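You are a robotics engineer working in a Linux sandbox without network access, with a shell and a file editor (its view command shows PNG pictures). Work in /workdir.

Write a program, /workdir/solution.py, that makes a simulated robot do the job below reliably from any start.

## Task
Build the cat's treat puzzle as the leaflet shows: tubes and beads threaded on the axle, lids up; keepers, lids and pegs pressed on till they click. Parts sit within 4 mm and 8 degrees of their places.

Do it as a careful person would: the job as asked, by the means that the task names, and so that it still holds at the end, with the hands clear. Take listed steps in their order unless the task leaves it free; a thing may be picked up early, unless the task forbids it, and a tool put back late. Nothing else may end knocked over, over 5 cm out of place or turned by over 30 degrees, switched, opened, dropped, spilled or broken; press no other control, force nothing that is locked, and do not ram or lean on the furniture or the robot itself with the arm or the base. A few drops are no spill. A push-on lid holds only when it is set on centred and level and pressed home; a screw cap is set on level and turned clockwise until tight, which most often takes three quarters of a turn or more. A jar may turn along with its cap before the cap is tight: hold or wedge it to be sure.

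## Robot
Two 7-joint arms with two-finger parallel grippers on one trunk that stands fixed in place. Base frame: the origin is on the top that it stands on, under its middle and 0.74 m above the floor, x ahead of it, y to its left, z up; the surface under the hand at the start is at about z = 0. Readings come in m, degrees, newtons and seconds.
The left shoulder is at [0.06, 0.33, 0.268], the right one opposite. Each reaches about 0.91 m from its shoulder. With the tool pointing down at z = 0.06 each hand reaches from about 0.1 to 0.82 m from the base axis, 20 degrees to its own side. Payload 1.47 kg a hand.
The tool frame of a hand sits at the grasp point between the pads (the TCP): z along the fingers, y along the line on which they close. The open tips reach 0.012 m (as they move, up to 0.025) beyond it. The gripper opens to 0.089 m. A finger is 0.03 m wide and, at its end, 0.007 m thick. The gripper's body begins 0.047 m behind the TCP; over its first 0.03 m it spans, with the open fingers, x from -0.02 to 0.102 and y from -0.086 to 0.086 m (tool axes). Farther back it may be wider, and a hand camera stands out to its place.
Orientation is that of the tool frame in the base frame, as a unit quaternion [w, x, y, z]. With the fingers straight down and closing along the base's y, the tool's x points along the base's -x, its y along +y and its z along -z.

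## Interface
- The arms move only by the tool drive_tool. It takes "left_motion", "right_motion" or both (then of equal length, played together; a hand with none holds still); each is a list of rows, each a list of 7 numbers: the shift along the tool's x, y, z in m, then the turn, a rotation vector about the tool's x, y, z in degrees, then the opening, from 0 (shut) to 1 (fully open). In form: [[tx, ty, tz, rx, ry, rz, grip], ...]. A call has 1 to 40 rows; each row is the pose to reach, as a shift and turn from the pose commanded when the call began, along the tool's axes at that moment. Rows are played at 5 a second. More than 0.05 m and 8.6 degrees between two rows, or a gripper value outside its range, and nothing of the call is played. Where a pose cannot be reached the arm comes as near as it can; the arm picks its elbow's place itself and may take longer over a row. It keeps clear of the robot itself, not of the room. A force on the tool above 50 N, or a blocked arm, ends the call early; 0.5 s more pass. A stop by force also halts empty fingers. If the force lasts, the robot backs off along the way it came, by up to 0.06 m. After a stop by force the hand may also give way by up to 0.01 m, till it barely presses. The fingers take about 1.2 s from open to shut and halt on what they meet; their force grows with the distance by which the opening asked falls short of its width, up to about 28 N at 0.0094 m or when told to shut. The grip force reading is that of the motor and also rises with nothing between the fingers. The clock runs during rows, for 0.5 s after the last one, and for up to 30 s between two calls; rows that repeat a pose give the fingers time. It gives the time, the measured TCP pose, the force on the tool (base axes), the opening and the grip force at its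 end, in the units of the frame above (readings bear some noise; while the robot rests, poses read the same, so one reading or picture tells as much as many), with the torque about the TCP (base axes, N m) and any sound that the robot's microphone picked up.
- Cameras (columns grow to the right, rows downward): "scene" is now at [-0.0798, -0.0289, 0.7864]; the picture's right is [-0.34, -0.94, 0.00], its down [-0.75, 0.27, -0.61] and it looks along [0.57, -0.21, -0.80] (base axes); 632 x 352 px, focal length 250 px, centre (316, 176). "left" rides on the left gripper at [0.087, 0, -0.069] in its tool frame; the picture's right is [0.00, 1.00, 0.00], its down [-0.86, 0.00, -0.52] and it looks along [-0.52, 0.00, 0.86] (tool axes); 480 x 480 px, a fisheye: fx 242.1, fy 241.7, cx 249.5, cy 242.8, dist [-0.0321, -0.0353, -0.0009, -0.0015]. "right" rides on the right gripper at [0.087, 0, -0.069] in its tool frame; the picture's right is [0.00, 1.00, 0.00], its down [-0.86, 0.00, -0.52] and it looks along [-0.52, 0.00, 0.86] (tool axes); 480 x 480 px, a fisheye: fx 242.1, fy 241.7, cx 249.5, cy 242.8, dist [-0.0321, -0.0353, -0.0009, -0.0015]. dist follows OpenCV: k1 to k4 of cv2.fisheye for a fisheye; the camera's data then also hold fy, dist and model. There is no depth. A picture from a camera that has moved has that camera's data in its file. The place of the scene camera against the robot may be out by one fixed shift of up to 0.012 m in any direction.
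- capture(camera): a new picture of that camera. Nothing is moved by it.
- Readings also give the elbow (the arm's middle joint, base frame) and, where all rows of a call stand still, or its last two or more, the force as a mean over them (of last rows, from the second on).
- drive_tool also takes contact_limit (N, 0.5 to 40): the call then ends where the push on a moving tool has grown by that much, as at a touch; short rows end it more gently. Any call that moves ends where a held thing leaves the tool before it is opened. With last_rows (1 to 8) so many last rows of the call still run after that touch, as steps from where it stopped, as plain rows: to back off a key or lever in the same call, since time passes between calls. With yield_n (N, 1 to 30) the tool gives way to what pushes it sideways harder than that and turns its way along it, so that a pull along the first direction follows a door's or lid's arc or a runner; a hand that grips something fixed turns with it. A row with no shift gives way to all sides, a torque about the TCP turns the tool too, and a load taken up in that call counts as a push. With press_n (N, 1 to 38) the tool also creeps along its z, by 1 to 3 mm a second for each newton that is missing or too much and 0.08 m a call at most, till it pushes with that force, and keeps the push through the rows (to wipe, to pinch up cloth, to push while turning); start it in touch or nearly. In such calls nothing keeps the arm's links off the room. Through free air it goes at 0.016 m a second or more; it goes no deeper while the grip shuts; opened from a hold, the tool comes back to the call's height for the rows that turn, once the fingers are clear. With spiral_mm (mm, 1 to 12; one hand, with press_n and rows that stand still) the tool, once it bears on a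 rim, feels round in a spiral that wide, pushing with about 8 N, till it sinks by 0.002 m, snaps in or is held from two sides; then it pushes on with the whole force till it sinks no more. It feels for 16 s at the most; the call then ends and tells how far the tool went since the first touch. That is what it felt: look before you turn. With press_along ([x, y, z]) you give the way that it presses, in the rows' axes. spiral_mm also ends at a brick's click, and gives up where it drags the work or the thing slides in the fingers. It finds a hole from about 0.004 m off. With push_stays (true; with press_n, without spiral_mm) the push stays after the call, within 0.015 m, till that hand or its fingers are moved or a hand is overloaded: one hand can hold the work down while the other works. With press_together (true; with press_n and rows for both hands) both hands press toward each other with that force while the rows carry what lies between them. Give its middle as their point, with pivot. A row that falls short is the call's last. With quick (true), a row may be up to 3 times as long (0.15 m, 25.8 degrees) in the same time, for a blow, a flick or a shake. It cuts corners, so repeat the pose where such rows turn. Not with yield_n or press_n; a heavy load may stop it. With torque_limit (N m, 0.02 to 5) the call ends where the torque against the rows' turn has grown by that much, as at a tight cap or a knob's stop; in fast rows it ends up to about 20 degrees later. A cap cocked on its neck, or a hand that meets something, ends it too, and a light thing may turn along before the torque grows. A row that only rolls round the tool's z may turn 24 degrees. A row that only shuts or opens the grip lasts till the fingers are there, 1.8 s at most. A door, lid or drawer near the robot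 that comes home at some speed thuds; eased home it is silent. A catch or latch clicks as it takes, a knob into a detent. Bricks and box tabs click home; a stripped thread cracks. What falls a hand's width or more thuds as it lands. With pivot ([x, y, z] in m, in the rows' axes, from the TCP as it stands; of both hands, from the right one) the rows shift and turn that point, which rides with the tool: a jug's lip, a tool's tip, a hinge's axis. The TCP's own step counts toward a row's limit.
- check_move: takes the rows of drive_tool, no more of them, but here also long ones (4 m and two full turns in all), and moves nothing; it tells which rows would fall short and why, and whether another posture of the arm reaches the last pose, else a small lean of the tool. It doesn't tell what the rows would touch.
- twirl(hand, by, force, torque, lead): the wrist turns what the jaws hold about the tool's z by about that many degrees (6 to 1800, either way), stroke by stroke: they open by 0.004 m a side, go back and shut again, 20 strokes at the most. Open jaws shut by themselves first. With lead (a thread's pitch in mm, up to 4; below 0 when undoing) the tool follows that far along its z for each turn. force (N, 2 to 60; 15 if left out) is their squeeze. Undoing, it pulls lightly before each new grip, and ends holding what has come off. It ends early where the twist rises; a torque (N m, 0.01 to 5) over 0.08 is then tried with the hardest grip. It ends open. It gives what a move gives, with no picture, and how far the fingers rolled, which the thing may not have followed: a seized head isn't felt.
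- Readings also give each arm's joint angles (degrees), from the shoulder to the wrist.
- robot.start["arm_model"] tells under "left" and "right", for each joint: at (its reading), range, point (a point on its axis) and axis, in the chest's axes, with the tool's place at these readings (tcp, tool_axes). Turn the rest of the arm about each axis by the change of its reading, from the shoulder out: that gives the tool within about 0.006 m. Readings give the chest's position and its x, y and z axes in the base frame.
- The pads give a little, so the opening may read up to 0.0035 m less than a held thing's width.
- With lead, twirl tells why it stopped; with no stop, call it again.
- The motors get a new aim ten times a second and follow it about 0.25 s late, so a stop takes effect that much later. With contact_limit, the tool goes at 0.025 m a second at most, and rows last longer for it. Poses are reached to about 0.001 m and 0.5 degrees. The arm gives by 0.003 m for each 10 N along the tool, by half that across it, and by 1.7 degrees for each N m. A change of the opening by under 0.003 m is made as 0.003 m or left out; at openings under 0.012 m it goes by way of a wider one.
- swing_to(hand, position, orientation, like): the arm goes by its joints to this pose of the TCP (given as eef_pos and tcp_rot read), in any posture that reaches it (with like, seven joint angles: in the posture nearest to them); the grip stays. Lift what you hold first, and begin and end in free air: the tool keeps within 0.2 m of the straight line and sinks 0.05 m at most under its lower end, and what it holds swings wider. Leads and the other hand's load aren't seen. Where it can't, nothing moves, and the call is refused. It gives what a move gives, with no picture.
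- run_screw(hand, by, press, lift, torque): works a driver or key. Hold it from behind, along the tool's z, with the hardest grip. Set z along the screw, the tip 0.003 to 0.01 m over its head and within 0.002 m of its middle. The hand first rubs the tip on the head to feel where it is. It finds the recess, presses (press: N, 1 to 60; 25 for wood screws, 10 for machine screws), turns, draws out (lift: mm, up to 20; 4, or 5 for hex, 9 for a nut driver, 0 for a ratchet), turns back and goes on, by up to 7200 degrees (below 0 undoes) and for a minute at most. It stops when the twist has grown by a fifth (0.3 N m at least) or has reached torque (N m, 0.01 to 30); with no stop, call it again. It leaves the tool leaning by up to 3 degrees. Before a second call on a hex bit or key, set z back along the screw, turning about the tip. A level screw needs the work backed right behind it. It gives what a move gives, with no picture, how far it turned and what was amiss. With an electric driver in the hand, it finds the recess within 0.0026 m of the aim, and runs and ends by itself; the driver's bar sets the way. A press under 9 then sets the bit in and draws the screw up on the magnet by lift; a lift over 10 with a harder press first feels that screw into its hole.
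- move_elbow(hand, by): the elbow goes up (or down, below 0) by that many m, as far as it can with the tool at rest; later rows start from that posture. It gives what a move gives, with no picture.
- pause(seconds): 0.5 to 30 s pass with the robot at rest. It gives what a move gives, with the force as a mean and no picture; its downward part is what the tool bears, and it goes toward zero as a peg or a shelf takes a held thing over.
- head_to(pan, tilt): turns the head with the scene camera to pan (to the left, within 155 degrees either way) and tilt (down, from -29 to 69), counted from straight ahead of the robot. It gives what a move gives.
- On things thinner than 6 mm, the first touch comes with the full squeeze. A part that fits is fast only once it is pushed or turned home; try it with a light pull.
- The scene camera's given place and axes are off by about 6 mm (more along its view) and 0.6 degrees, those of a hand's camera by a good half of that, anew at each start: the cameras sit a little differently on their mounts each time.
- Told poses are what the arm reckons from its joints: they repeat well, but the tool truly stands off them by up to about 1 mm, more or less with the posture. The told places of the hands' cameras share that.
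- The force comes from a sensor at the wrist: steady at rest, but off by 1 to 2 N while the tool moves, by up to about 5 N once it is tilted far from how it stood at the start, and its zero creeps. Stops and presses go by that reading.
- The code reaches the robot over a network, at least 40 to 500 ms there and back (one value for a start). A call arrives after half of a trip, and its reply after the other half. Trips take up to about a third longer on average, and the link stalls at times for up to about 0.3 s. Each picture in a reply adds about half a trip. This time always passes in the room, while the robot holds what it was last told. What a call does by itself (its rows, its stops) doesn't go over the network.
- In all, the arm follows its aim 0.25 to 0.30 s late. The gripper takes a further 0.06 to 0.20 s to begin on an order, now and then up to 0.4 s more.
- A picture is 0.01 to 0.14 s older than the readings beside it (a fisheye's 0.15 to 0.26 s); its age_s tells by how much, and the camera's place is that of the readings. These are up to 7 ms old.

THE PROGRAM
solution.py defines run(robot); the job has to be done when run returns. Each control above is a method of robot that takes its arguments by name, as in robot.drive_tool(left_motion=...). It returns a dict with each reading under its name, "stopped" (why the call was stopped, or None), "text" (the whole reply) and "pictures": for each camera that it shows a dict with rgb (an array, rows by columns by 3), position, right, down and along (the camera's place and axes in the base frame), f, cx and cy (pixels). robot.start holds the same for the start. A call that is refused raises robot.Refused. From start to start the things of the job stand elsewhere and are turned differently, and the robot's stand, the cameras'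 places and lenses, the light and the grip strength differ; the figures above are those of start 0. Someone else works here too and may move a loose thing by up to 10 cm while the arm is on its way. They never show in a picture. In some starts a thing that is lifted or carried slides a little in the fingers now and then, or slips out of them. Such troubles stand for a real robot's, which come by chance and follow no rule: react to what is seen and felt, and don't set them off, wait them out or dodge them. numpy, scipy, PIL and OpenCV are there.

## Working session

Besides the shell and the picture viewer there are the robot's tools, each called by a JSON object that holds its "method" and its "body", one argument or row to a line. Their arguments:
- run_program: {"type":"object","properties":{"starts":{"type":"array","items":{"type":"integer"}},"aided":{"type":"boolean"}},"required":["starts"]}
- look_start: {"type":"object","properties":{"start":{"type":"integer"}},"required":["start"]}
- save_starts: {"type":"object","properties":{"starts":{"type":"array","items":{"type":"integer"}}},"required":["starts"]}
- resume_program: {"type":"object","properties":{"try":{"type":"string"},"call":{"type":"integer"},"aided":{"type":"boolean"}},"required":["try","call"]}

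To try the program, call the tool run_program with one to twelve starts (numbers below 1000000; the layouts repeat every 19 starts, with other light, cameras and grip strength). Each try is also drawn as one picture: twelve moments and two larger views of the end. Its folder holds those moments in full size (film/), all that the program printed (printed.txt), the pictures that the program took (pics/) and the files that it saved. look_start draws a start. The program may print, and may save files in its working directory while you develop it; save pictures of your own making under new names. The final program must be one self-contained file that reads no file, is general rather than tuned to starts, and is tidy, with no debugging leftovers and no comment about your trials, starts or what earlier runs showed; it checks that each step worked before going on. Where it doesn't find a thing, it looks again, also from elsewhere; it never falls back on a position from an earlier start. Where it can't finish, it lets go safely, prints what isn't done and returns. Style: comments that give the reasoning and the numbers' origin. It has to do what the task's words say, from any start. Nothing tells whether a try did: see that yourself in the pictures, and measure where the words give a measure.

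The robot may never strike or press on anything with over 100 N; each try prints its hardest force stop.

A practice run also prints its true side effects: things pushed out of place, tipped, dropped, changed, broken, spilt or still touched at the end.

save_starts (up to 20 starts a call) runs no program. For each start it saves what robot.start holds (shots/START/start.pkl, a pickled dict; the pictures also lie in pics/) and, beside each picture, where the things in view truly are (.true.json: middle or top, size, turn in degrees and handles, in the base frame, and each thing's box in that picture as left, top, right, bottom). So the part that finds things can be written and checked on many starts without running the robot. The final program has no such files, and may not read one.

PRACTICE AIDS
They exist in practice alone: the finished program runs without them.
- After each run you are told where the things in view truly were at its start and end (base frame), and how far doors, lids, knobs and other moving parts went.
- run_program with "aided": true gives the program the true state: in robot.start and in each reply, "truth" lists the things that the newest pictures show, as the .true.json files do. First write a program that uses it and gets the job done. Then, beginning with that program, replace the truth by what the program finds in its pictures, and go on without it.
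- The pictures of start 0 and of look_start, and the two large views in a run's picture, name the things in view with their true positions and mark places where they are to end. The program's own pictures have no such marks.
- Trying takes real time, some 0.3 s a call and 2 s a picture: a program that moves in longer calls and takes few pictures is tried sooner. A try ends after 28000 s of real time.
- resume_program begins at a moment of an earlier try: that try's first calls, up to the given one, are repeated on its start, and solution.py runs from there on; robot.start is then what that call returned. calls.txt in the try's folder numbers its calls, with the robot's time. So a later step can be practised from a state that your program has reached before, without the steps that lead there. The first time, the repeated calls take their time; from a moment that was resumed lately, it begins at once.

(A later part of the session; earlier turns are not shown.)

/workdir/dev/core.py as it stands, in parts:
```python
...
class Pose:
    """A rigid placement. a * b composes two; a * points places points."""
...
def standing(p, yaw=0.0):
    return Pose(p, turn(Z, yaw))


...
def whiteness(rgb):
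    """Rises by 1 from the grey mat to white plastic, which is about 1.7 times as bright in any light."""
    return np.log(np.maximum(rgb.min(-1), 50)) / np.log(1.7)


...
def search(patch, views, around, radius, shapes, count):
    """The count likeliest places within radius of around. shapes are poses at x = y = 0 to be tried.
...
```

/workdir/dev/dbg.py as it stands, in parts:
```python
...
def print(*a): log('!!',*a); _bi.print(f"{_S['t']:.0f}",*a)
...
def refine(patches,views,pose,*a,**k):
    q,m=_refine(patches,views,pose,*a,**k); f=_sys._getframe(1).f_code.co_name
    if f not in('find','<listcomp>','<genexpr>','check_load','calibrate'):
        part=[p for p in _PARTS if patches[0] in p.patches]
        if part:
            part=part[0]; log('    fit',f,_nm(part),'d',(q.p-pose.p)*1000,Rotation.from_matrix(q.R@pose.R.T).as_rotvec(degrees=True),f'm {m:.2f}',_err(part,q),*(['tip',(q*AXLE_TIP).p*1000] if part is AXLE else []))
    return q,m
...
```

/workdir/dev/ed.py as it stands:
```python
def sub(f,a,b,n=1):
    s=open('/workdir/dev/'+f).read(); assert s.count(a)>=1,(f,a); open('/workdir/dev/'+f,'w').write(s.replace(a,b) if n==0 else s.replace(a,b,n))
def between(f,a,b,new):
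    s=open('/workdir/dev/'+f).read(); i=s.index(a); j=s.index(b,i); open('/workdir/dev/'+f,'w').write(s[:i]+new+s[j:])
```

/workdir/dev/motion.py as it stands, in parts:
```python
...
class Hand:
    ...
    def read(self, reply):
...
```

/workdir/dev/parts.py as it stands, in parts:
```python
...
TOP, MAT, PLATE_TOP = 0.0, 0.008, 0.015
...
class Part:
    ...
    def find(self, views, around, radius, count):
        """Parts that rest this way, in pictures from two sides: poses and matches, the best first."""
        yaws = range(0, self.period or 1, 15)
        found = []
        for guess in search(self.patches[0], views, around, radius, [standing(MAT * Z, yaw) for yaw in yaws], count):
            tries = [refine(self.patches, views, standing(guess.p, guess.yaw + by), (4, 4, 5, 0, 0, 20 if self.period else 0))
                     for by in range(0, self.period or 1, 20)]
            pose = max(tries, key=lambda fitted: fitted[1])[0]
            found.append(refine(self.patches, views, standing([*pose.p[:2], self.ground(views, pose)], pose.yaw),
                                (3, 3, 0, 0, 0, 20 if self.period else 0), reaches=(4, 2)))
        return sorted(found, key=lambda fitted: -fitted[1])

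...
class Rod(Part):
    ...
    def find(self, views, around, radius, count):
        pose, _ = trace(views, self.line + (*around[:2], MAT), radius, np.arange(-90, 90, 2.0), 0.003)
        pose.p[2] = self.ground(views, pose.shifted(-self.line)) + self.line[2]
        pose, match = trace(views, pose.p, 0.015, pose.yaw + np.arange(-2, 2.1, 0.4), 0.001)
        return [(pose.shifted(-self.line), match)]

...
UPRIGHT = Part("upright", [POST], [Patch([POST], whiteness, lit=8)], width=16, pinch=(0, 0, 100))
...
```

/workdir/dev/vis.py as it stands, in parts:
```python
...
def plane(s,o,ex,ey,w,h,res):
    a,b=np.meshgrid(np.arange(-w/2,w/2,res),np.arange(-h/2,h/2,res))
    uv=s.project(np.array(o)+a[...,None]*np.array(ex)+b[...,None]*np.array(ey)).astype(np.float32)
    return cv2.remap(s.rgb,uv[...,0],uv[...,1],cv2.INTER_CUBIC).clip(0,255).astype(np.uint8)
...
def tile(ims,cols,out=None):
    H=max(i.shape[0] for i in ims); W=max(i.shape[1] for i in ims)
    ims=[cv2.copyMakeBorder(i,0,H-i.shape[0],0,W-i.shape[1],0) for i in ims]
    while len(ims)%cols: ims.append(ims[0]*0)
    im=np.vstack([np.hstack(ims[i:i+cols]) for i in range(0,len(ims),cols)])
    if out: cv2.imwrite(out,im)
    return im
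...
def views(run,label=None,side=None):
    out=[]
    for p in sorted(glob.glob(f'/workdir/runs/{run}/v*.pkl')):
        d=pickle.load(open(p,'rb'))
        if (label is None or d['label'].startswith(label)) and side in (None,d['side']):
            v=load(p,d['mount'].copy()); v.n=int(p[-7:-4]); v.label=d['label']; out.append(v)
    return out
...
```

{"method": "run_program", "body": {
  "starts": [11,25,19,20,21,22],
  "aided": true
}}

```text
start 11: the program ran to its end; ended at 1118 s after 680 calls; force stops 1, the hardest at 50 N; side effects: none; picture: runs/022_start11/film.png
truly, at the start (base frame, m): cat puzzle base middle [0.562, -0.209, 0.021], turned 75.0 degrees; upright middle [0.445, -0.635, 0.072], turned 90.0 degrees; upright middle [0.525, -0.635, 0.072], turned -90.0 degrees; axle middle [0.555, 0.037, 0.023], turned -3.0 degrees; orange treat tube middle [0.559, 0.117, 0.052], turned 87.0 degrees; green treat tube middle [0.459, 0.122, 0.052], turned 87.0 degrees; purple treat tube middle [0.659, 0.112, 0.052], turned 87.0 degrees; spacer bead middle [0.635, -0.645, 0.018], turned 90.0 degrees; spacer bead middle [0.635, -0.585, 0.018], turned 90.0 degrees; paw cup middle [0.635, -0.495, 0.025], turned 90.0 degrees; axle keeper middle [0.445, -0.565, 0.016], turned 90.0 degrees; axle keeper middle [0.525, -0.565, 0.016], turned 90.0 degrees; tube lid middle [0.664, 0.202, 0.015], turned 87.0 degrees; tube lid middle [0.564, 0.207, 0.015], turned 87.0 degrees; tube lid middle [0.464, 0.212, 0.015], turned 87.0 degrees; maze peg middle [0.435, -0.51, 0.03], turned 90.0 degrees
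truly, at the end (base frame, m): cat puzzle base middle [0.562, -0.209, 0.021], turned 75.0 degrees; upright middle [0.484, -0.307, 0.079], turned 75.0 degrees; upright middle [0.542, -0.085, 0.079], turned -105.0 degrees; orange treat tube middle [0.494, -0.27, 0.104], turned 75.0 degrees; green treat tube middle [0.513, -0.196, 0.104], turned 75.0 degrees; purple treat tube middle [0.532, -0.122, 0.104], turned 75.0 degrees; spacer bead middle [0.504, -0.233, 0.124], turned -14.0 degrees; paw cup middle [0.638, -0.125, 0.032], turned 75.0 degrees; axle keeper middle [0.484, -0.307, 0.144], turned 75.0 degrees; axle keeper middle [0.542, -0.085, 0.144], turned 75.0 degrees; tube lid middle [0.532, -0.122, 0.148], turned 75.0 degrees; tube lid middle [0.513, -0.196, 0.148], turned 75.0 degrees; tube lid middle [0.494, -0.27, 0.148], turned 74.0 degrees; maze peg middle [0.578, -0.288, 0.037], turned 75.0 degrees; maze peg middle [0.621, -0.25, 0.037], turned 76.0 degrees; maze peg middle [0.596, -0.343, 0.037], turned 75.0 degrees
1118 The puzzle is built.
1118 end 680 calls 85 pics

start 25: the program ran to its end; ended at 483 s after 249 calls; force stops 0; side effects: none; picture: runs/022_start25/film.png
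truly, at the start (base frame, m): cat puzzle base middle [0.495, -0.232, 0.021], turned 86.0 degrees; upright middle [0.455, -0.633, 0.072], turned 93.0 degrees; upright middle [0.534, -0.629, 0.072], turned -87.0 degrees; axle middle [0.549, 0.039, 0.023], turned 3.0 degrees; orange treat tube middle [0.545, 0.119, 0.052], turned 93.0 degrees; green treat tube middle [0.445, 0.114, 0.052], turned 93.0 degrees; purple treat tube middle [0.645, 0.124, 0.052], turned 93.0 degrees; spacer bead middle [0.645, -0.634, 0.018], turned 93.0 degrees; spacer bead middle [0.642, -0.574, 0.018], turned 93.0 degrees; paw cup middle [0.637, -0.484, 0.025], turned 93.0 degrees; axle keeper middle [0.451, -0.563, 0.016], turned 93.0 degrees; axle keeper middle [0.531, -0.559, 0.016], turned 93.0 degrees; tube lid middle [0.64, 0.214, 0.015], turned 93.0 degrees; tube lid middle [0.54, 0.209, 0.015], turned 93.0 degrees; tube lid middle [0.44, 0.203, 0.015], turned 93.0 degrees; maze peg middle [0.438, -0.509, 0.03], turned 93.0 degrees
truly, at the end (base frame, m): cat puzzle base middle [0.494, -0.231, 0.021], turned 86.0 degrees; upright middle [0.454, -0.633, 0.072], turned 93.0 degrees; upright middle [0.534, -0.629, 0.072], turned -87.0 degrees; axle middle [0.549, 0.039, 0.023], turned 3.0 degrees; orange treat tube middle [0.545, 0.119, 0.052], turned 93.0 degrees; green treat tube middle [0.445, 0.114, 0.052], turned 93.0 degrees; purple treat tube middle [0.645, 0.124, 0.052], turned 93.0 degrees; spacer bead middle [0.645, -0.634, 0.018], turned 93.0 degrees; spacer bead middle [0.642, -0.574, 0.018], turned 93.0 degrees; paw cup middle [0.637, -0.484, 0.025], turned 93.0 degrees; axle keeper middle [0.451, -0.563, 0.016], turned 93.0 degrees; axle keeper middle [0.531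, -0.559, 0.016], turned 93.0 degrees; tube lid middle [0.64, 0.214, 0.015], turned 93.0 degrees; tube lid middle [0.54, 0.209, 0.015], turned 93.0 degrees; tube lid middle [0.44, 0.203, 0.015], turned 93.0 degrees; maze peg middle [0.438, -0.509, 0.03], turned 93.0 degrees
254 fit_upright: the upright doesn't go in
308 fit_upright: the upright is not where it seemed to be
350 fit_upright: the upright is not where it seemed to be
392 fit_upright: the upright is not where it seemed to be
433 fit_upright: the upright is not where it seemed to be
474 fit_upright: the upright is not where it seemed to be
483 Not done: first upright, second upright, purple tube, first bead, green tube, second bead, pushing the axle on, orange tube, centring the axle, letting go of the axle, hanging the axle, spacing the tubes, first keeper, second keeper, lid on the orange tube, lid on the green tube, lid on the purple tube, peg 1, peg 2, peg 3, peg 4, cup
483 end 249 calls 59 pics

start 19: the program ran to its end; ended at 852 s after 523 calls; force stops 0; side effects: none; picture: runs/022_start19/film.png
truly, at the start (base frame, m): cat puzzle base middle [0.542, -0.225, 0.021], turned 108.0 degrees; upright middle [0.454, -0.643, 0.072], turned 94.0 degrees; upright middle [0.534, -0.638, 0.072], turned -86.0 degrees; axle middle [0.548, 0.026, 0.023], turned 5.0 degrees; orange treat tube middle [0.541, 0.106, 0.052], turned 95.0 degrees; green treat tube middle [0.442, 0.097, 0.052], turned 95.0 degrees; purple treat tube middle [0.641, 0.115, 0.052], turned 95.0 degrees; spacer bead middle [0.644, -0.64, 0.018], turned 94.0 degrees; spacer bead middle [0.64, -0.581, 0.018], turned 94.0 degrees; paw cup middle [0.635, -0.491, 0.025], turned 94.0 degrees; axle keeper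 middle [0.45, -0.573, 0.016], turned 94.0 degrees; axle keeper middle [0.529, -0.568, 0.016], turned 94.0 degrees; tube lid middle [0.633, 0.204, 0.015], turned 95.0 degrees; tube lid middle [0.534, 0.196, 0.015], turned 95.0 degrees; tube lid middle [0.434, 0.187, 0.015], turned 95.0 degrees; maze peg middle [0.436, -0.519, 0.03], turned 94.0 degrees
truly, at the end (base frame, m): cat puzzle base middle [0.542, -0.225, 0.021], turned 108.0 degrees; upright middle [0.531, -0.35, 0.079], turned 108.0 degrees; upright middle [0.459, -0.131, 0.079], turned -72.0 degrees; axle middle [0.285, 0.304, 0.063], turned -80.0 degrees; orange treat tube middle [0.541, 0.106, 0.052], turned 95.0 degrees; green treat tube middle [0.293, 0.261, 0.044], turned 100.0 degrees; purple treat tube middle [0.279, 0.335, 0.044], turned 101.0 degrees; spacer bead middle [0.286, 0.298, 0.062], turned 10.0 degrees; paw cup middle [0.635, -0.491, 0.025], turned 94.0 degrees; axle keeper middle [0.449, -0.573, 0.016], turned 94.0 degrees; axle keeper middle [0.529, -0.568, 0.016], turned 94.0 degrees; tube lid middle [0.633, 0.204, 0.015], turned 95.0 degrees; tube lid middle [0.534, 0.196, 0.015], turned 95.0 degrees; tube lid middle [0.434, 0.187, 0.015], turned 95.0 degrees; maze peg middle [0.436, -0.519, 0.03], turned 94.0 degrees; maze peg middle [0.452, -0.465, 0.03], turned 94.0 degrees
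500 thread_bead: the bead slipped out of the fingers
570 thread_bead: not found: bead
635 thread_bead: not found: bead
702 thread_bead: not found: bead
767 thread_bead: not found: bead
839 thread_bead: not found: bead
852 Not done: second bead, pushing the axle on, orange tube, centring the axle, letting go of the axle, hanging the axle, spacing the tubes, first keeper, second keeper, lid on the orange tube, lid on the green tube, lid on the purple tube, peg 1, peg 2, peg 3, peg 4, cup
852 end 523 calls 115 pics

start 20: the program ran to its end; ended at 1271 s after 658 calls; force stops 0; side effects: none; picture: runs/022_start20/film.png
truly, at the start (base frame, m): cat puzzle base middle [0.516, -0.246, 0.021], turned 105.0 degrees; upright middle [0.445, -0.635, 0.072], turned 90.0 degrees; upright middle [0.525, -0.635, 0.072], turned -90.0 degrees; axle middle [0.575, 0.022, 0.023], turned -3.0 degrees; orange treat tube middle [0.579, 0.102, 0.052], turned 87.0 degrees; green treat tube middle [0.479, 0.107, 0.052], turned 87.0 degrees; purple treat tube middle [0.679, 0.098, 0.052], turned 87.0 degrees; spacer bead middle [0.635, -0.645, 0.018], turned 90.0 degrees; spacer bead middle [0.635, -0.585, 0.018], turned 90.0 degrees; paw cup middle [0.635, -0.495, 0.025], turned 90.0 degrees; axle keeper middle [0.445, -0.565, 0.016], turned 90.0 degrees; axle keeper middle [0.525, -0.565, 0.016], turned 90.0 degrees; tube lid middle [0.683, 0.187, 0.015], turned 87.0 degrees; tube lid middle [0.583, 0.192, 0.015], turned 87.0 degrees; tube lid middle [0.483, 0.197, 0.015], turned 87.0 degrees; maze peg middle [0.435, -0.51, 0.03], turned 90.0 degrees
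truly, at the end (base frame, m): cat puzzle base middle [0.516, -0.246, 0.021], turned 105.0 degrees; upright middle [0.497, -0.37, 0.079], turned 105.0 degrees; upright middle [0.438, -0.147, 0.079], turned -75.0 degrees; orange treat tube middle [0.487, -0.331, 0.104], turned 105.0 degrees; green treat tube middle [0.468, -0.258, 0.104], turned 105.0 degrees; purple treat tube middle [0.448, -0.183, 0.104], turned 105.0 degrees; paw cup middle [0.54, -0.135, 0.032], turned 105.0 degrees; axle keeper middle [0.438, -0.147, 0.144], turned 105.0 degrees; axle keeper middle [0.497, -0.37, 0.144], turned 105.0 degrees; tube lid middle [0.448, -0.183, 0.148], turned 105.0 degrees; tube lid middle [0.468, -0.258, 0.148], turned 105.0 degrees; tube lid middle [0.487, -0.331, 0.148], turned 105.0 degrees; maze peg middle [0.569, -0.306, 0.037], turned 104.0 degrees; maze peg middle [0.588, -0.251, 0.037], turned 89.0 degrees; maze peg middle [0.612, -0.344, 0.037], turned 94.0 degrees; maze peg middle [0.545, -0.213, 0.037], turned 96.0 degrees
1271 The puzzle is built.
1271 end 658 calls 85 pics

start 21: the program ran to its end; ended at 1202 s after 664 calls; force stops 0; side effects: none; picture: runs/022_start21/film.png
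truly, at the start (base frame, m): cat puzzle base middle [0.5, -0.199, 0.021], turned 105.0 degrees; upright middle [0.45, -0.628, 0.072], turned 96.0 degrees; upright middle [0.529, -0.62, 0.072], turned -84.0 degrees; axle middle [0.564, 0.044, 0.023], turned 9.0 degrees; orange treat tube middle [0.552, 0.124, 0.052], turned 99.0 degrees; green treat tube middle [0.453, 0.109, 0.052], turned 99.0 degrees; purple treat tube middle [0.651, 0.139, 0.052], turned 99.0 degrees; spacer bead middle [0.64, -0.619, 0.018], turned 96.0 degrees; spacer bead middle [0.634, -0.559, 0.018], turned 96.0 degrees; paw cup middle [0.624, -0.47, 0.025], turned 96.0 degrees; axle keeper middle [0.442, -0.559, 0.016], turned 96.0 degrees; axle keeper middle [0.522, -0.551, 0.016], turned 96.0 degrees; tube lid middle [0.637, 0.228, 0.015], turned 99.0 degrees; tube lid middle [0.538, 0.213, 0.015], turned 99.0 degrees; tube lid middle [0.44, 0.198, 0.015], turned 99.0 degrees; maze peg middle [0.427, -0.505, 0.03], turned 96.0 degrees
truly, at the end (base frame, m): cat puzzle base middle [0.5, -0.2, 0.021], turned 104.0 degrees; upright middle [0.48, -0.324, 0.079], turned 104.0 degrees; upright middle [0.423, -0.101, 0.079], turned -76.0 degrees; orange treat tube middle [0.471, -0.284, 0.104], turned 104.0 degrees; green treat tube middle [0.452, -0.211, 0.104], turned 104.0 degrees; purple treat tube middle [0.434, -0.137, 0.104], turned 104.0 degrees; spacer bead middle [0.443, -0.174, 0.124], turned 14.0 degrees; spacer bead middle [0.462, -0.248, 0.124], turned 14.0 degrees; paw cup middle [0.525, -0.09, 0.032], turned 110.0 degrees; axle keeper middle [0.424, -0.101, 0.144], turned 104.0 degrees; axle keeper middle [0.48, -0.324, 0.144], turned 104.0 degrees; tube lid middle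 [0.434, -0.137, 0.148], turned -75.0 degrees; tube lid middle [0.452, -0.211, 0.148], turned -77.0 degrees; tube lid middle [0.471, -0.284, 0.148], turned 104.0 degrees; maze peg middle [0.553, -0.261, 0.037], turned 111.0 degrees; maze peg middle [0.571, -0.206, 0.038], turned 113.0 degrees
1202 The puzzle is built.
1202 end 664 calls 83 pics

start 22: the program ran to its end; ended at 532 s after 302 calls; force stops 0; side effects: cz axle on the floor; cz tube2 on the floor; picture: runs/022_start22/film.png
truly, at the start (base frame, m): cat puzzle base middle [0.531, -0.243, 0.021], turned 92.0 degrees; upright middle [0.445, -0.635, 0.072], turned 90.0 degrees; upright middle [0.525, -0.635, 0.072], turned -90.0 degrees; axle middle [0.567, 0.022, 0.023], turned -3.0 degrees; orange treat tube middle [0.57, 0.102, 0.052], turned 87.0 degrees; green treat tube middle [0.47, 0.106, 0.052], turned 87.0 degrees; purple treat tube middle [0.67, 0.098, 0.052], turned 87.0 degrees; spacer bead middle [0.635, -0.645, 0.018], turned 90.0 degrees; spacer bead middle [0.635, -0.585, 0.018], turned 90.0 degrees; paw cup middle [0.635, -0.495, 0.025], turned 90.0 degrees; axle keeper middle [0.445, -0.565, 0.016], turned 90.0 degrees; axle keeper middle [0.525, -0.565, 0.016], turned 90.0 degrees; tube lid middle [0.674, 0.187, 0.015], turned 87.0 degrees; tube lid middle [0.574, 0.192, 0.015], turned 87.0 degrees; tube lid middle [0.474, 0.196, 0.015], turned 87.0 degrees; maze peg middle [0.435, -0.51, 0.03], turned 90.0 degrees
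truly, at the end (base frame, m): cat puzzle base middle [0.53, -0.243, 0.021], turned 92.0 degrees; upright middle [0.484, -0.36, 0.079], turned 91.0 degrees; upright middle [0.477, -0.13, 0.079], turned -88.0 degrees; axle middle [0.406, 0.906, -0.727], turned -122.0 degrees; orange treat tube middle [0.57, 0.102, 0.052], turned 87.0 degrees; green treat tube middle [0.47, 0.106, 0.052], turned 87.0 degrees; spacer bead middle [0.635, -0.645, 0.018], turned 90.0 degrees; spacer bead middle [0.36, -0.025, 0.009], turned -84.0 degrees; paw cup middle [0.635, -0.495, 0.025], turned 90.0 degrees; axle keeper middle [0.445, -0.565, 0.016], turned 90.0 degrees; axle keeper middle [0.525, -0.565, 0.016], turned 90.0 degrees; tube lid middle [0.674, 0.187, 0.015], turned 87.0 degrees; tube lid middle [0.574, 0.192, 0.015], turned 87.0 degrees; tube lid middle [0.474, 0.196, 0.015], turned 87.0 degrees; maze peg middle [0.435, -0.51, 0.03], turned 90.0 degrees; maze peg middle [0.455, -0.458, 0.03], turned 90.0 degrees
346 thread_bead: the bead slipped out of the fingers
380 thread_bead: the bead is not where it seemed to be
442 thread_bead: the right arm fell short
463 thread_bead: the right arm fell short
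487 thread_bead: the right arm fell short
515 thread_bead: the right arm fell short
532 Not done: first bead, green tube, second bead, pushing the axle on, orange tube, centring the axle, letting go of the axle, hanging the axle, spacing the tubes, first keeper, second keeper, lid on the orange tube, lid on the green tube, lid on the purple tube, peg 1, peg 2, peg 3, peg 4, cup
532 end 302 calls 58 pics
```

```bash
cd /workdir/runs; grep -v "truth [a-z]" 022_start25/log.txt | awk '$1<=352' | grep -vE "find (upright#|peg|keeper|bead|lid)| pic " | cut -c1-170 | sed -n '4,70p'
```

```text
     8 c2    swing_to right None [-27.  -3.   3. 112.   0.  71. -24.]
     8 c2 STEP 3 set_out right  
    13 c6     fit seek_base base d [ 1.6 -0.1  6.5] [0.  0.  2.2] m 1.00 vs truth [ 0.6 -4.1  6.   0.2]
    48 c26  CAL right [-2.5 -1.2  5.8  4.1 -3.4  2.3] vs truth [ 1.4  0.7 -0.5  0.2]
    74 c39 STEP 4 set_out left  
    86 c44     fit seek_base base d [ 1.2  0.  -4.2] [0.  0.  2.2] m 1.00 vs truth [ 2.6  0.7 -4.7  0.2]
   113 c58    move_elbow left 0.046696882082319036 [ 15.  30.  31.  96.  18.  42. -72.]
   121 c64  CAL left [-0.4  0.8 -3.8 -1.4  5.7  3.3] vs truth [ 0.3  0.3 -0.5 -0. ]
   130 c70 STEP 5 lay_out_bench
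   141 c73  BENCH [313. 190.   0.] 0.001999999999999993
   141 c73 STEP 6 fit_upright
   150 c78     fit check upright d [-1.2 -0.1  0. ] [ 0.   0.  -0.2] m 0.90 vs truth [ 1.2 -0.6  0.  -0.2]
   150 c78  pocket -1 2.8119806886035468
   156 c80    move_elbow right 0.025706167557154713 [ -3.  22. -34.  98.  13.  64. -44.]
   157 c82     fit check upright d [0.7 0.1 0. ] [ 0.   0.  -0.1] m 0.97 vs truth [ 1.9 -0.5  0.  -0.2]
   162 c84     touch close_on<pick<take_by< short -0.1 [ 535.7 -628.5  107.9] F [ 0.  -0.1  0.1]
   164 c85     grip 0.000 w 0.016 F [-0.2 -0.3  0.1] J [ -5  28 -31 104  18  52 -47]
   173 c89     load upright slid [0. 0. 0.] refit [2.3 0.3 3.8] m 0.83 vs truth [ 1.7  1.   4.  -0. ]
   173 c89     fit check_base base d [ 1.7  1.1 -0. ] [0.  0.  0.1] m 1.00 vs truth [ 2.1  1.4 -0.5  0.1]
   180 c91    STOP stopped in row 19 (right hand): the force on the tool changed by as mu None drive<touch<lower<fit_upright
   180 c91     touch lower<fit_upright short 10.2 [ 454.7 -111.3  119.2] F [-0.2 -0.6  0.2]
   182 c93     load upright slid [0. 0. 0.] refit [ 1.9  0.3 -3.3] m 0.78 vs truth [ 0.9 -0.1  4.2 -0. ]
   184 c94      steer [ 454.8 -111.4  119.2] lag [-0.1  0.1 -2.2] F [-2.4 -3.9  4.9] M [-2.5  1.2  0.2]
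   185 c95      steer [ 454.8 -111.5  119.2] lag [-1.1 -0.5 -4.4] F [-1.6 -3.6  7.7] M [-2.7  2.3  0.3]
   186 c96      steer [ 454.8 -111.6  119.2] lag [-1.9 -0.9 -6.6] F [-2.5 -3.3 11. ] M [-1.9  2.9 -0.5]
   188 c97      steer [ 454.7 -111.8  119.2] lag [0.1 0.2 0. ] F [ 0.  -1.   0.3] M [-0.5  0.7 -0.1]
   195 c100    STOP stopped in row 10 (right hand): the force on the tool changed by as mu None drive<touch<lower<fit_upright
   195 c100     touch lower<fit_upright short 31.8 [ 455.6 -112.   140.8] F [-0.4  0.  -0.3]
   196 c102     load upright slid [0. 0. 0.] refit [ 2.3  0.3 -1.4] m 0.91 vs truth [0.9 0.4 3.9 0.1]
   202 c105    STOP stopped in row 10 (right hand): the force on the tool changed by as mu None drive<touch<lower<fit_upright
   202 c105     touch lower<fit_upright short 31.5 [ 455.9 -110.8  140.5] F [-0.2 -0.1 -0.6]
   204 c107     load upright slid [0. 0. 0.] refit [ 3.2  0.2 -1.2] m 0.82 vs truth [1.1 0.8 4.  0.3]
   212 c110    STOP stopped in row 19 (right hand): the force on the tool changed by as mu None drive<touch<lower<fit_upright
   212 c110     touch lower<fit_upright short 10.2 [ 454.2 -110.6  119.2] F [-0.2 -0.7  0.2]
   214 c112     load upright slid [0. 0. 0.] refit [ 2.9  0.2 -3.2] m 0.73 vs truth [1.6 0.6 4.2 0.1]
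   216 c113      steer [ 454.7 -110.7  119.1] lag [-0.5  0.1 -2.1] F [-1.4 -3.4  4.5] M [-2.   2.3 -0.4]
   217 c114      steer [ 454.3 -110.8  119.2] lag [-1.1 -0.3 -4.4] F [-0.5 -3.4  7.3] M [-2.4  1.8 -0.2]
   218 c115      steer [ 454.4 -110.9  119.1] lag [-1.9 -0.6 -6.5] F [-0.7 -3.8 10.7] M [-2.6  3.1 -0.5]
   220 c116      steer [ 454.3 -111.1  119.1] lag [0.1 0.2 0. ] F [-0.1 -2.3  0.8] M [-2.3  0.7 -0.1]
   228 c119    STOP stopped in row 19 (right hand): the force on the tool changed by as mu None drive<touch<lower<fit_upright
   228 c119     touch lower<fit_upright short 9.9 [ 453.2 -111.1  118.9] F [0.8 0.  0.7]
   230 c121     load upright slid [0. 0. 0.] refit [ 2.7  0.3 -3.4] m 0.77 vs truth [1.4 0.4 4.  0.4]
   232 c122      steer [ 453.2 -111.1  118.9] lag [ 0.   0.  -2.2] F [ 0.3 -1.1  3.6] M [-0.5  0.5  0. ]
   234 c123      steer [ 453.2 -111.3  118.9] lag [-0.6 -0.3 -4.4] F [-0.6 -0.5  6.7] M [-0.6  0.4  0.2]
   235 c124      steer [ 453.2 -111.3  118.9] lag [-1.3 -0.6 -6.6] F [-0.5 -1.6 10.6] M [-0.7  2.   0.3]
   237 c125      steer [ 452.9 -111.7  118.9] lag [0.3 0.4 0. ] F [ 1.2 -0.2 -0.2] M [-0.4 -0.5  0. ]
   243 c128    STOP stopped in row 11 (right hand): the force on the tool changed by as mu None drive<touch<lower<fit_upright
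   243 c128     touch lower<fit_upright short 31.6 [ 454.1 -112.1  140.6] F [-0.2  0.3  0.4]
   245 c130     load upright slid [0. 0. 0.] refit [ 1.8  0.3 -1.3] m 0.94 vs truth [ 1.   0.1  3.7 -0.1]
   251 c133    STOP stopped in row 10 (right hand): the force on the tool changed by as mu None drive<touch<lower<fit_upright
   251 c133     touch lower<fit_upright short 32.3 [ 455.  -112.7  141.3] F [-0.4  0.4 -0.2]
   252 c135     load upright slid [0. 0. 0.] refit [ 1.8  0.3 -1.6] m 0.94 vs truth [0.8 0.  3.4 0.1]
   254 c136 !! fit_upright: the upright doesn't go in
   267 c140    STOP stopped in row 15 (right hand): the force on the tool changed by as mu None drive<touch<set_down<put_back
   267 c140     touch set_down<put_back short 7.8 [ 535.8 -628.8  111.8] F [0.  0.2 1.1]
   268 c141     grip 0.034 w 0.034 F [0.1 0.1 0.1] J [ -8  28 -28 104  15  53 -45]
   279 c148     find upright 0.97 [ 1.9 -0.8  0.   0.2] 0.44 [ 14.5 -10.6   0.  -89.6] 0.41 [-13.6 -16.9   0.   83.1]
   279 c148    identified False [ 535.6 -628.8    8. ] 3
   292 c154     find upright 0.97 [ 1.8 -0.8  0.  -0.5] 0.96 [ 1.7 -0.1  0.  -0.1] 0.65 [-10.9  -1.6   0.    3.7]
   292 c154    identified upright [ 535.7 -629.1    8. ] 3
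   308 c162     find upright 0.43 [ 15.5 -15.1   0.   88.7] 0.40 [-14.6 -16.3   0.   81.7]
   308 c162    identified False [ 535.7 -629.1    8. ] 3
   308 c162 !! fit_upright: the upright is not where it seemed to be
   320 c169     find upright 0.97 [ 1.9 -0.8  0.   0.1]
   320 c169    identified False [ 535.7 -629.1    8. ] 3
   334 c175     find upright 0.95 [ 1.7  0.1  0.  -0.5] 0.94 [ 2.  -0.7  0.  -0.7] 0.61 [-11.5  -1.6   0.    3.8]
   334 c175    identified upright [ 535.7 -628.9    8. ] 2
```

```bash
cd /workdir/dev; cat vis.py; cat t45.py
```

```text
import pickle,time,glob,json
exec(open('/workdir/dev/core.py').read()); exec(open('/workdir/dev/parts.py').read()); exec(open('/workdir/dev/motion.py').read())
np.set_printoptions(precision=4,suppress=True,linewidth=170)
def load(p,cal=None):
    d=pickle.load(open(p,'rb')); v=View(d['pic'],Pose(d['state']['p'],d['state']['R']),np.zeros(6) if cal is None else cal); v.state=d.get('state'); v.truth=d.get('truth'); v.d=d
    if v.state: v.hand=Pose(v.state['p'],v.state['R']); v.screens=[(hand_shape(v.state["w"]),v.hand,[OPEN_FINGERS])]
    return v
def plane(s,o,ex,ey,w,h,res):
    a,b=np.meshgrid(np.arange(-w/2,w/2,res),np.arange(-h/2,h/2,res))
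    uv=s.project(np.array(o)+a[...,None]*np.array(ex)+b[...,None]*np.array(ey)).astype(np.float32)
    return cv2.remap(s.rgb,uv[...,0],uv[...,1],cv2.INTER_CUBIC).clip(0,255).astype(np.uint8)
def grid(im,w,h,res,step=0.005):
    im=im[:,:,::-1].copy(); o=im.copy()
    for k in range(-int(w/2/step),int(w/2/step)+1):
        x=int(round((k*step+w/2)/res)); cv2.line(o,(x,0),(x,im.shape[0]),(255,255,0) if k else (0,0,255),1)
        if k%2==0:
            for q in(im,o): cv2.putText(q,str(int(round(k*step*1000))),(x+2,12),0,0.4,(0,0,255),1)
    for k in range(-int(h/2/step),int(h/2/step)+1):
        y=int(round((k*step+h/2)/res)); cv2.line(o,(0,y),(im.shape[1],y),(255,255,0) if k else (0,0,255),1)
        if k%2==0:
            for q in(im,o): cv2.putText(q,str(int(round(k*step*1000))),(2,y-2),0,0.4,(0,0,255),1)
    return cv2.addWeighted(im,0.7,o,0.3,0)
def tile(ims,cols,out=None):
    H=max(i.shape[0] for i in ims); W=max(i.shape[1] for i in ims)
    ims=[cv2.copyMakeBorder(i,0,H-i.shape[0],0,W-i.shape[1],0) for i in ims]
    while len(ims)%cols: ims.append(ims[0]*0)
    im=np.vstack([np.hstack(ims[i:i+cols]) for i in range(0,len(ims),cols)])
    if out: cv2.imwrite(out,im)
    return im
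def overlay(v,items,size=600,edges=3,margin=12,label='',full=False):
    px=np.vstack([p.outline(v,q)[1] for p,q in items]+[np.zeros((0,2))])
    if len(px)==0 or full: px=np.array([[0,0],[479,479]]); margin=0
    lo,hi=px.min(0)-margin,px.max(0)+margin; c=(lo+hi)/2; s=size/max(hi-lo)
    M=np.array([[s,0,size/2-s*c[0]],[0,s,size/2-s*c[1]]])
    im=cv2.warpAffine(v.rgb,M,(size,size),flags=cv2.INTER_CUBIC).clip(0,255).astype(np.uint8)[:,:,::-1].copy()
    T=lambda u:tuple(np.round((u*s+M[:,2])*8).astype(int))
    for p,q in items:
        for u in p.outline(v,q)[1]: cv2.circle(im,T(u),10,(255,0,255),-1,cv2.LINE_AA,3)
        if edges:
            for u in p.edges(v,q,edges)[1]: cv2.circle(im,T(u),8,(0,255,0),-1,cv2.LINE_AA,3)
    cv2.putText(im,label,(5,18),0,0.5,(0,255,255),2)
    return im
def views(run,label=None,side=None):
    out=[]
    for p in sorted(glob.glob(f'/workdir/runs/{run}/v*.pkl')):
        d=pickle.load(open(p,'rb'))
        if (label is None or d['label'].startswith(label)) and side in (None,d['side']):
            v=load(p,d['mount'].copy()); v.n=int(p[-7:-4]); v.label=d['label']; out.append(v)
    return out
def true(v,name): return [standing([*t['centre'][:2],t['foot_top_z'][0]],t['yaw']) for t in v.truth if name in t['name']]

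def tp(t):
    n=t['name']
    if n=='axle': return standing(t['centre']-AXLE.line,wrap(t['yaw'],180))
    return standing([*t['centre'][:2],t['foot_top_z'][0]],t['yaw']-(90 if n=='upright' else 0))
KEY={'upright':'upright','keeper':'axle keeper','lid':'tube lid','peg':'maze peg','bead':'spacer bead','cup':'paw cup','axle':'axle','base':'cat puzzle base','green tube':'green treat tube','orange tube':'orange treat tube','purple tube':'purple treat tube'}
def err(truth,part,pose):
    T=[tp(t) for t in truth if t['name']==KEY[part.name]]
    if not T: return None
    t=min(T,key=lambda t:np.linalg.norm(t.p-pose.p))
    return np.r_[(pose.p-t.p)*1000,wrap(pose.yaw-t.yaw,180) if part.period else 0].round(1)
def recal(run,side='right'):
    V=views(run,None,side); C=[v for v in V if v.label=='calibrate'][-5:]
    base=Pose(*C[-1].d['things'][0][1:3]); mount=np.zeros(6)
    for v in V: v.mount=mount
    def arrange(u):
        mount[:]=u[:6]*np.repeat([0.004,0.007],3)
        pose=base.nudged(np.r_[u[6:9]*(0.01,0.01,0.001),0,0,u[9]*0.05])
        return [(BASE.patches[0],v,pose) for v in C]+[(OPEN_FINGERS,v,v.hand) for v in C]
    arrange(fit(arrange,10,(14,8,4,2))[0]); return V
PARTS={p.name+('#%d'%i if i else ''):p for k in [BASE,UPRIGHT,KEEPER,LID,PEG,BEAD,CUP,ORANGE,GREEN,PURPLE,AXLE,TRAIN] for i,p in enumerate(k.attitudes)}; PARTS['upright#9']=UPENDED
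def things(v,name): return [Pose(p,R) for n,p,R,k in v.d['things'] if n==name]
def screens(v):
    v.screens=v.screens[:1]+[(PARTS[n].solids,Pose(p,R),PARTS[n].patches) for n,p,R,k in v.d['things'][1:] if k and np.linalg.norm((p-v.eye.p)[:2])<0.25]
exec(open('vis.py').read())
import sys
ims=[]
for a in sys.argv[1:]:
    run,n,name=a.split(':'); part=[p for k,p in PARTS.items() if k.startswith(name)][0]
    if '_' not in run: run='018_start'+run
    v=[v for v in views(run) if v.n==int(n)][0]; screens(v)
    T=[tp(t) for t in v.truth if t['name']==KEY[part.name]]
    q=min(T,key=lambda q:np.linalg.norm((q.p-v.eye.p)[:2]))
    q,m=part.check(v,q)
    ims.append(overlay(v,[(p,q) for p in part.patches],size=440,label=f'{run[-2:]} {v.n} {v.label[:10]} {m:.2f}'))
tile(ims,4,'/workdir/v/a.png')
```

```bash
cd /workdir/dev; cat > t51.py <<'E'
exec(open('vis.py').read())
import sys
run=sys.argv[1]; ns=[int(a) for a in sys.argv[2:]]
V={v.n:v for v in views(run)}
ims=[]
for n in ns:
    im=V[n].rgb.astype(np.uint8)[:,:,::-1].copy(); cv2.putText(im,f'{n} {V[n].label[:30]}',(5,18),0,0.5,(0,255,255),2); ims.append(im)
tile(ims,min(len(ims),3 if len(ims) in(5,6) else 4),'/workdir/v/a.png')
E
grep " pic " ../runs/022_start25/log.txt | awk '$1>268 && $1<310' | cut -c1-80; python t51.py 022_start25 30 31 34 35
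```

```text
   275 c145   pic 30 r overlook<survey<find_again<stand_up<fit_upright
   279 c148   pic 31 r overlook<survey<find_again<stand_up<fit_upright
   288 c151   pic 32 r overlook<survey<find_again<stand_up<fit_upright
   292 c154   pic 33 r overlook<survey<find_again<stand_up<fit_upright
   303 c158   pic 34 r overlook<examine<find_again<stand_up<fit_upright
   308 c162   pic 35 r overlook<examine<find_again<stand_up<fit_upright
```

View /workdir/v/a.png

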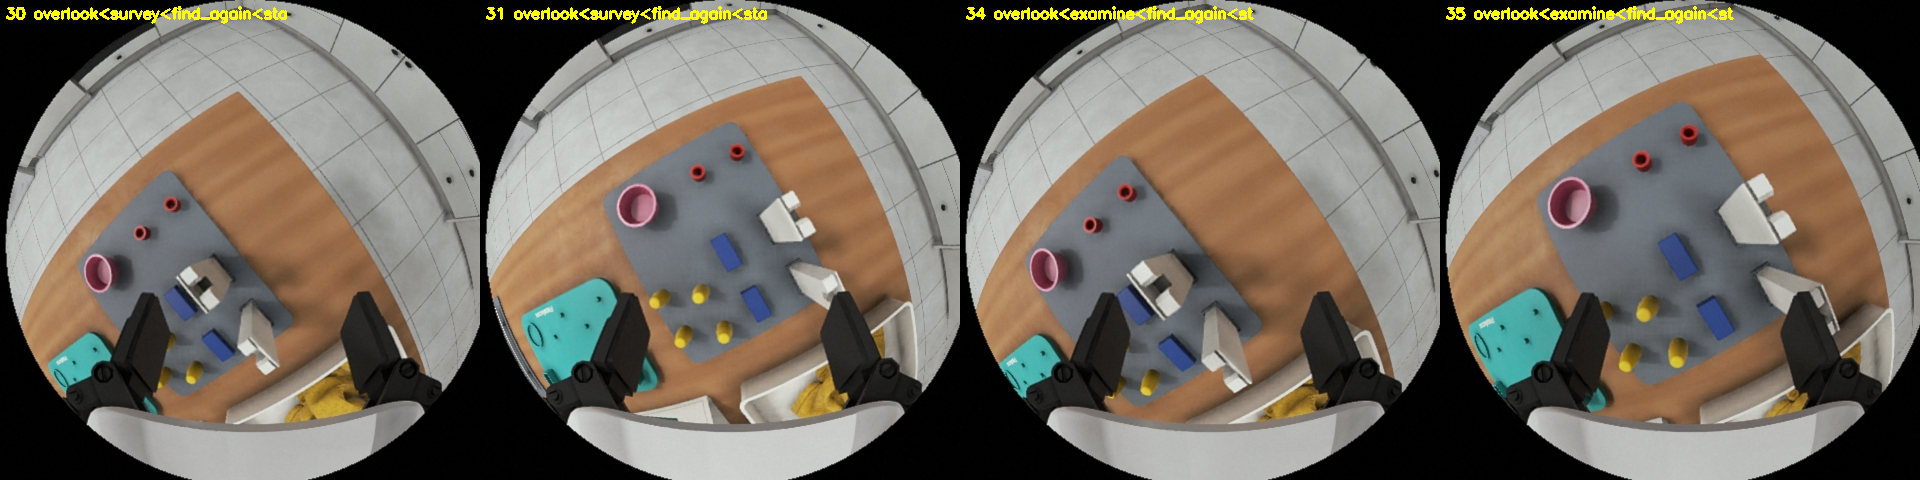

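```bash
cd /workdir/dev; cat > t52.py <<'E'
exec(open('vis.py').read())
V={v.n:v for v in views('022_start25')}
for a,b,rad in((30,31,0.22),(34,35,0.03)):
    vs=[V[a],V[b]]
    at=np.array([0.535,-0.629,MAT])
    G=search(UPRIGHT.patches[0],vs,at,rad,[standing(MAT*Z,y) for y in range(0,180,15)],4)
    print([(g.p.round(3),round(g.yaw)) for g in G])
    print([(p.p.round(3),round(p.yaw),round(m,2)) for p,m in UPRIGHT.find(vs,at,rad,4)])
    q,m=refine(UPRIGHT.patches,vs,standing(at,3),(4,4,5,0,0,20)); print(q.p,q.yaw,m)
ims=[]
for n in (34,35):
  for z in (0.04,0.075,0.11):
    im=plane(V[n],[0.535,-0.629,z],X,Y,0.16,0.16,0.0005); w=whiteness(im.astype(np.float32)); ims.append(np.hstack([im[:,:,::-1],np.dstack([((w-7.5)*100).clip(0,255).astype(np.uint8)]*3)]))
tile(ims,3,'/workdir/v/a.png')
E
python t52.py
```

```text
[(array([ 0.462, -0.629,  0.008]), 165), (array([ 0.521, -0.632,  0.008]), 90), (array([ 0.549, -0.629,  0.008]), 90), (array([ 0.576, -0.545,  0.008]), 45)]
[(array([ 0.456, -0.634,  0.008]), -177, np.float64(0.97)), (array([ 0.536, -0.628,  0.008]), -177, np.float64(0.73)), (array([ 0.52 , -0.646,  0.008]), 86, np.float64(0.41)), (array([ 0.572, -0.542,  0.008]), 96, np.float64(0.1))]
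[ 0.5358 -0.6288  0.0096] 2.8291705263856346 0.7577092511013216
[(array([ 0.521, -0.632,  0.008]), 90), (array([ 0.549, -0.629,  0.008]), 90)]
[(array([ 0.519, -0.645,  0.008]), 85, np.float64(0.4)), (array([ 0.55 , -0.644,  0.008]), 93, np.float64(0.33))]
[ 0.5355 -0.6287  0.009 ] 2.626496157567717 0.875886524822695
```

View /workdir/v/a.png

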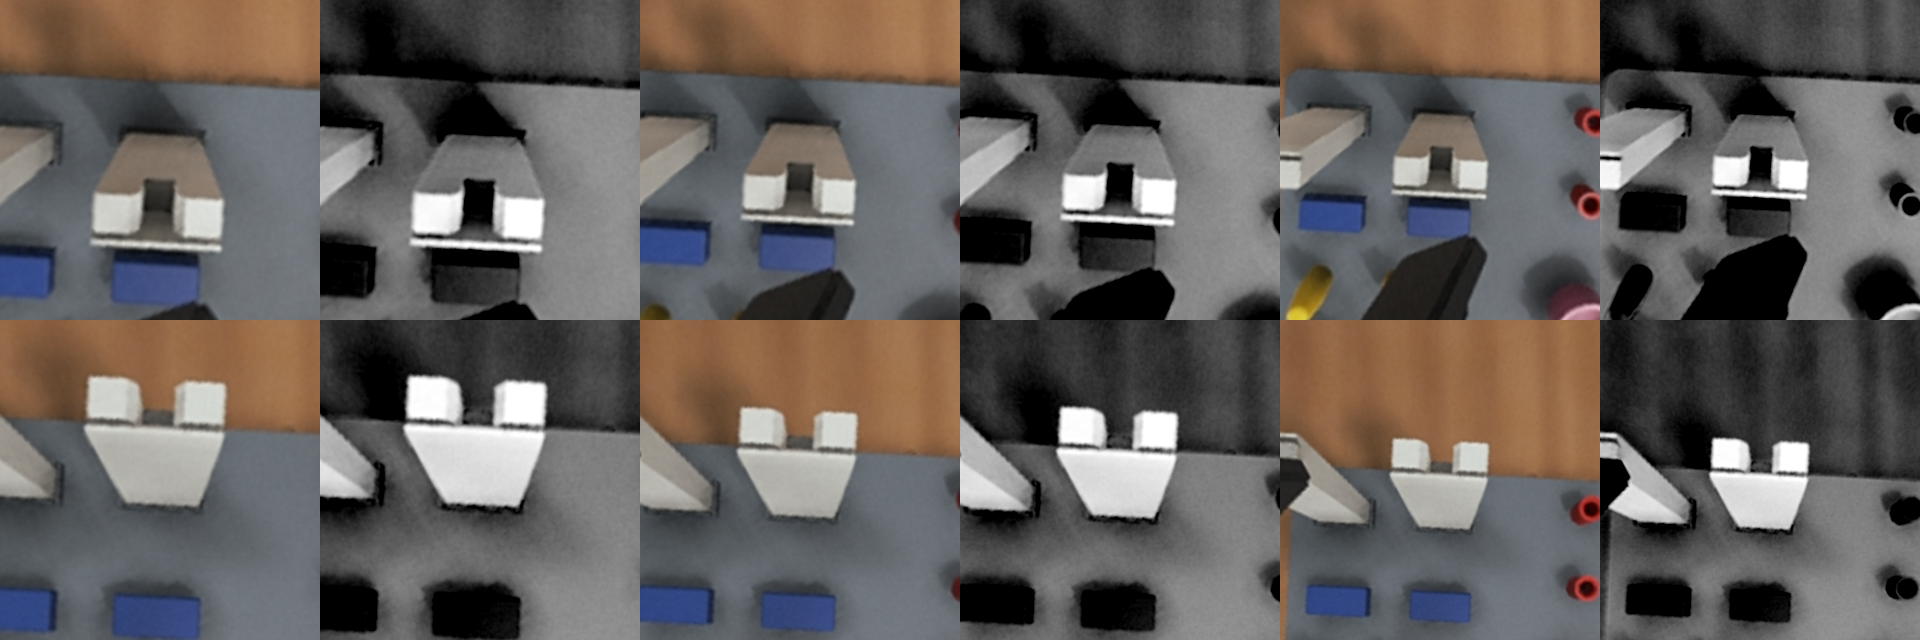

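```bash
cd /workdir/dev; python - <<'P'
from ed import *
sub('parts.py','''        yaws = range(0, self.period or 1, 15)
        found = []
        for guess in search(self.patches[0], views, around, radius, [standing(MAT * Z, yaw) for yaw in yaws], count):
''','''        shapes = [standing(MAT * Z, yaw) for yaw in range(0, self.period or 1, 15)]
        found = []
        for guess in search(self.patches[0], views, around, radius, shapes, count) + [Pose([*around[:2], MAT])]:
''',1)
P
cd ../runs; awk '$1>=480 && $1<=572' 022_start19/log.txt | grep -vE " pic " | cut -c1-170; echo; awk '$1>=330 && $1<=470' 022_start22/log.txt | grep -vE " pic " | cut -c1-190
```

```text
   485 c280     fit check bead d [-0.7 -0.1  0. ] [0. 0. 0.] m 1.00 vs truth [ 0.6  0.4 -0.5  0. ]
   488 c282     touch close_on<pick<take_by< short 0.3 [ 633.6 -579.5   38.1] F [ 0.   0.4 -0.1]
   490 c283     grip 0.000 w 0.0188 F [ 0.1  0.3 -0.2] J [   4   39  -32  112  115   32 -120]
   500 c284    STOP stopped in row 35 (right hand): the held thing left the tool; the comm thud drive<head_for<travel<thread<thread_bead
   500 c284 !! thread_bead: the bead slipped out of the fingers
   511 c289       truth spacer bead [-0.002, 0.22, 0.009] yaw -143.0 tilt 90
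   516 c293     fit sight_axle axle d [-0.2  0.4 -0.6] [ 0.3  0.1 -0. ] m 0.96 true z [0.059, 0.07] vs truth [-1.3  1.5 -0.1  0. ] tip [304.1 189.8  63.2]
   523 c299     find bead
   523 c299     find bead#1
   523 c299    identified False [341.5 126.  181.8] -17
   531 c305     find bead
   531 c305     find bead#1
   531 c305    identified False [341.5 126.  181.8] -17
   541 c312     find bead
   541 c312     find bead#1
   541 c312    identified False [341.5 126.  181.8] -17
   549 c318     find bead
   549 c318     find bead#1
   549 c318    identified False [341.5 126.  181.8] -17
   559 c325     find bead
   559 c325     find bead#1
   559 c325    identified False [341.5 126.  181.8] -17
   570 c332     find bead
   570 c332     find bead#1
   570 c332    identified False [341.5 126.  181.8] -17
   570 c332 !! thread_bead: not found: bead

   330 c192       truth purple treat tube [0.326, 0.27, 0.044] yaw 100.0 tilt 0
   330 c192     fit check bead d [-0.6 -0.5  0. ] [0. 0. 0.] m 0.61 vs truth [-0.4 -0.2 -0.5  0. ]
   334 c194     touch close_on<pick<take_by< short -0.8 [ 627.6 -585.    37. ] F [ 0.4  0.9 -0.4]
   335 c195     grip 0.000 w 0.0189 F [ 0.2  1.  -0.4] J [   5   40  -35  113  115   34 -120]
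   346 c196    STOP stopped in row 33 (right hand): the held thing left the tool; the comm thud drive<head_for<travel<thread<thread_bead
   346 c196 !! thread_bead: the bead slipped out of the fingers
   356 c201       truth spacer bead [0.36, -0.025, 0.009] yaw -84.0 tilt 90
   361 c205     fit sight_axle axle d [ 0.3 -0.2  0. ] [-0.  -0.   0.1] m 1.00 true z [0.059, 0.071] vs truth [-0.3  0.9 -0.7  0.1] tip [340.4 190.2  63.6]
   369 c211     find bead 1.00 tilt 90 [-22.1 296.1   8.5   0. ] 0.57 tilt 90 [0.2 0.  0.5 0. ]
   369 c211     find bead#1 0.98 tilt 90 [-0.4  0.2  0.2 89.9]
   369 c211    identified bead [337.9 271.1   8. ] 0
   380 c219     find bead
   380 c219     find bead#1
   380 c219    identified False [337.9 271.1   8. ] 0
   380 c219 !! thread_bead: the bead is not where it seemed to be
   392 c228     fit sight_axle axle d [-0.  -0.1 -0.5] [ 0.2  0.  -0. ] m 1.00 true z [0.058, 0.071] vs truth [-0.3  0.7 -0.1  0.1] tip [340.3 190.   62.7]
   399 c234     find bead
   399 c234     find bead#1
   399 c234    identified False [337.9 271.1   8. ] 0
   407 c240     find bead
   407 c240     find bead#1
   407 c240    identified False [337.9 271.1   8. ] 0
   416 c247     find bead 0.67 [314.9 270.1   8. ]
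   416 c247     find bead#1 0.83 [320.3 262.    8. ] 0.75 [317.4 265.6   8. ] 0.42 [316.8 271.8   8. ]
   416 c247    identified bead#1 [320.3 262.    8. ] 60
   427 c255     find bead 0.95 [314.3 271.7   8. ]
   427 c255     find bead#1 0.55 [316.5 275.9   8. ]
   427 c255    identified bead [314.3 271.7   8. ] 0
   439 c258    swing_to right None [ 64.  37.  -1.  61. -37.  63.  65.]
   442 c260 !! thread_bead: the right arm fell short
   449 c264       truth purple treat tube [0.326, 0.274, 0.044] yaw 101.0 tilt 0
   454 c268     fit sight_axle axle d [-0.   0.  -0.8] [ 0.4  0.1 -0. ] m 1.00 true z [0.057, 0.071] vs truth [-0.4  0.6 -0.9  0.1] tip [340.2 190.   61.2]
   463 c270 !! thread_bead: the right arm fell short
```

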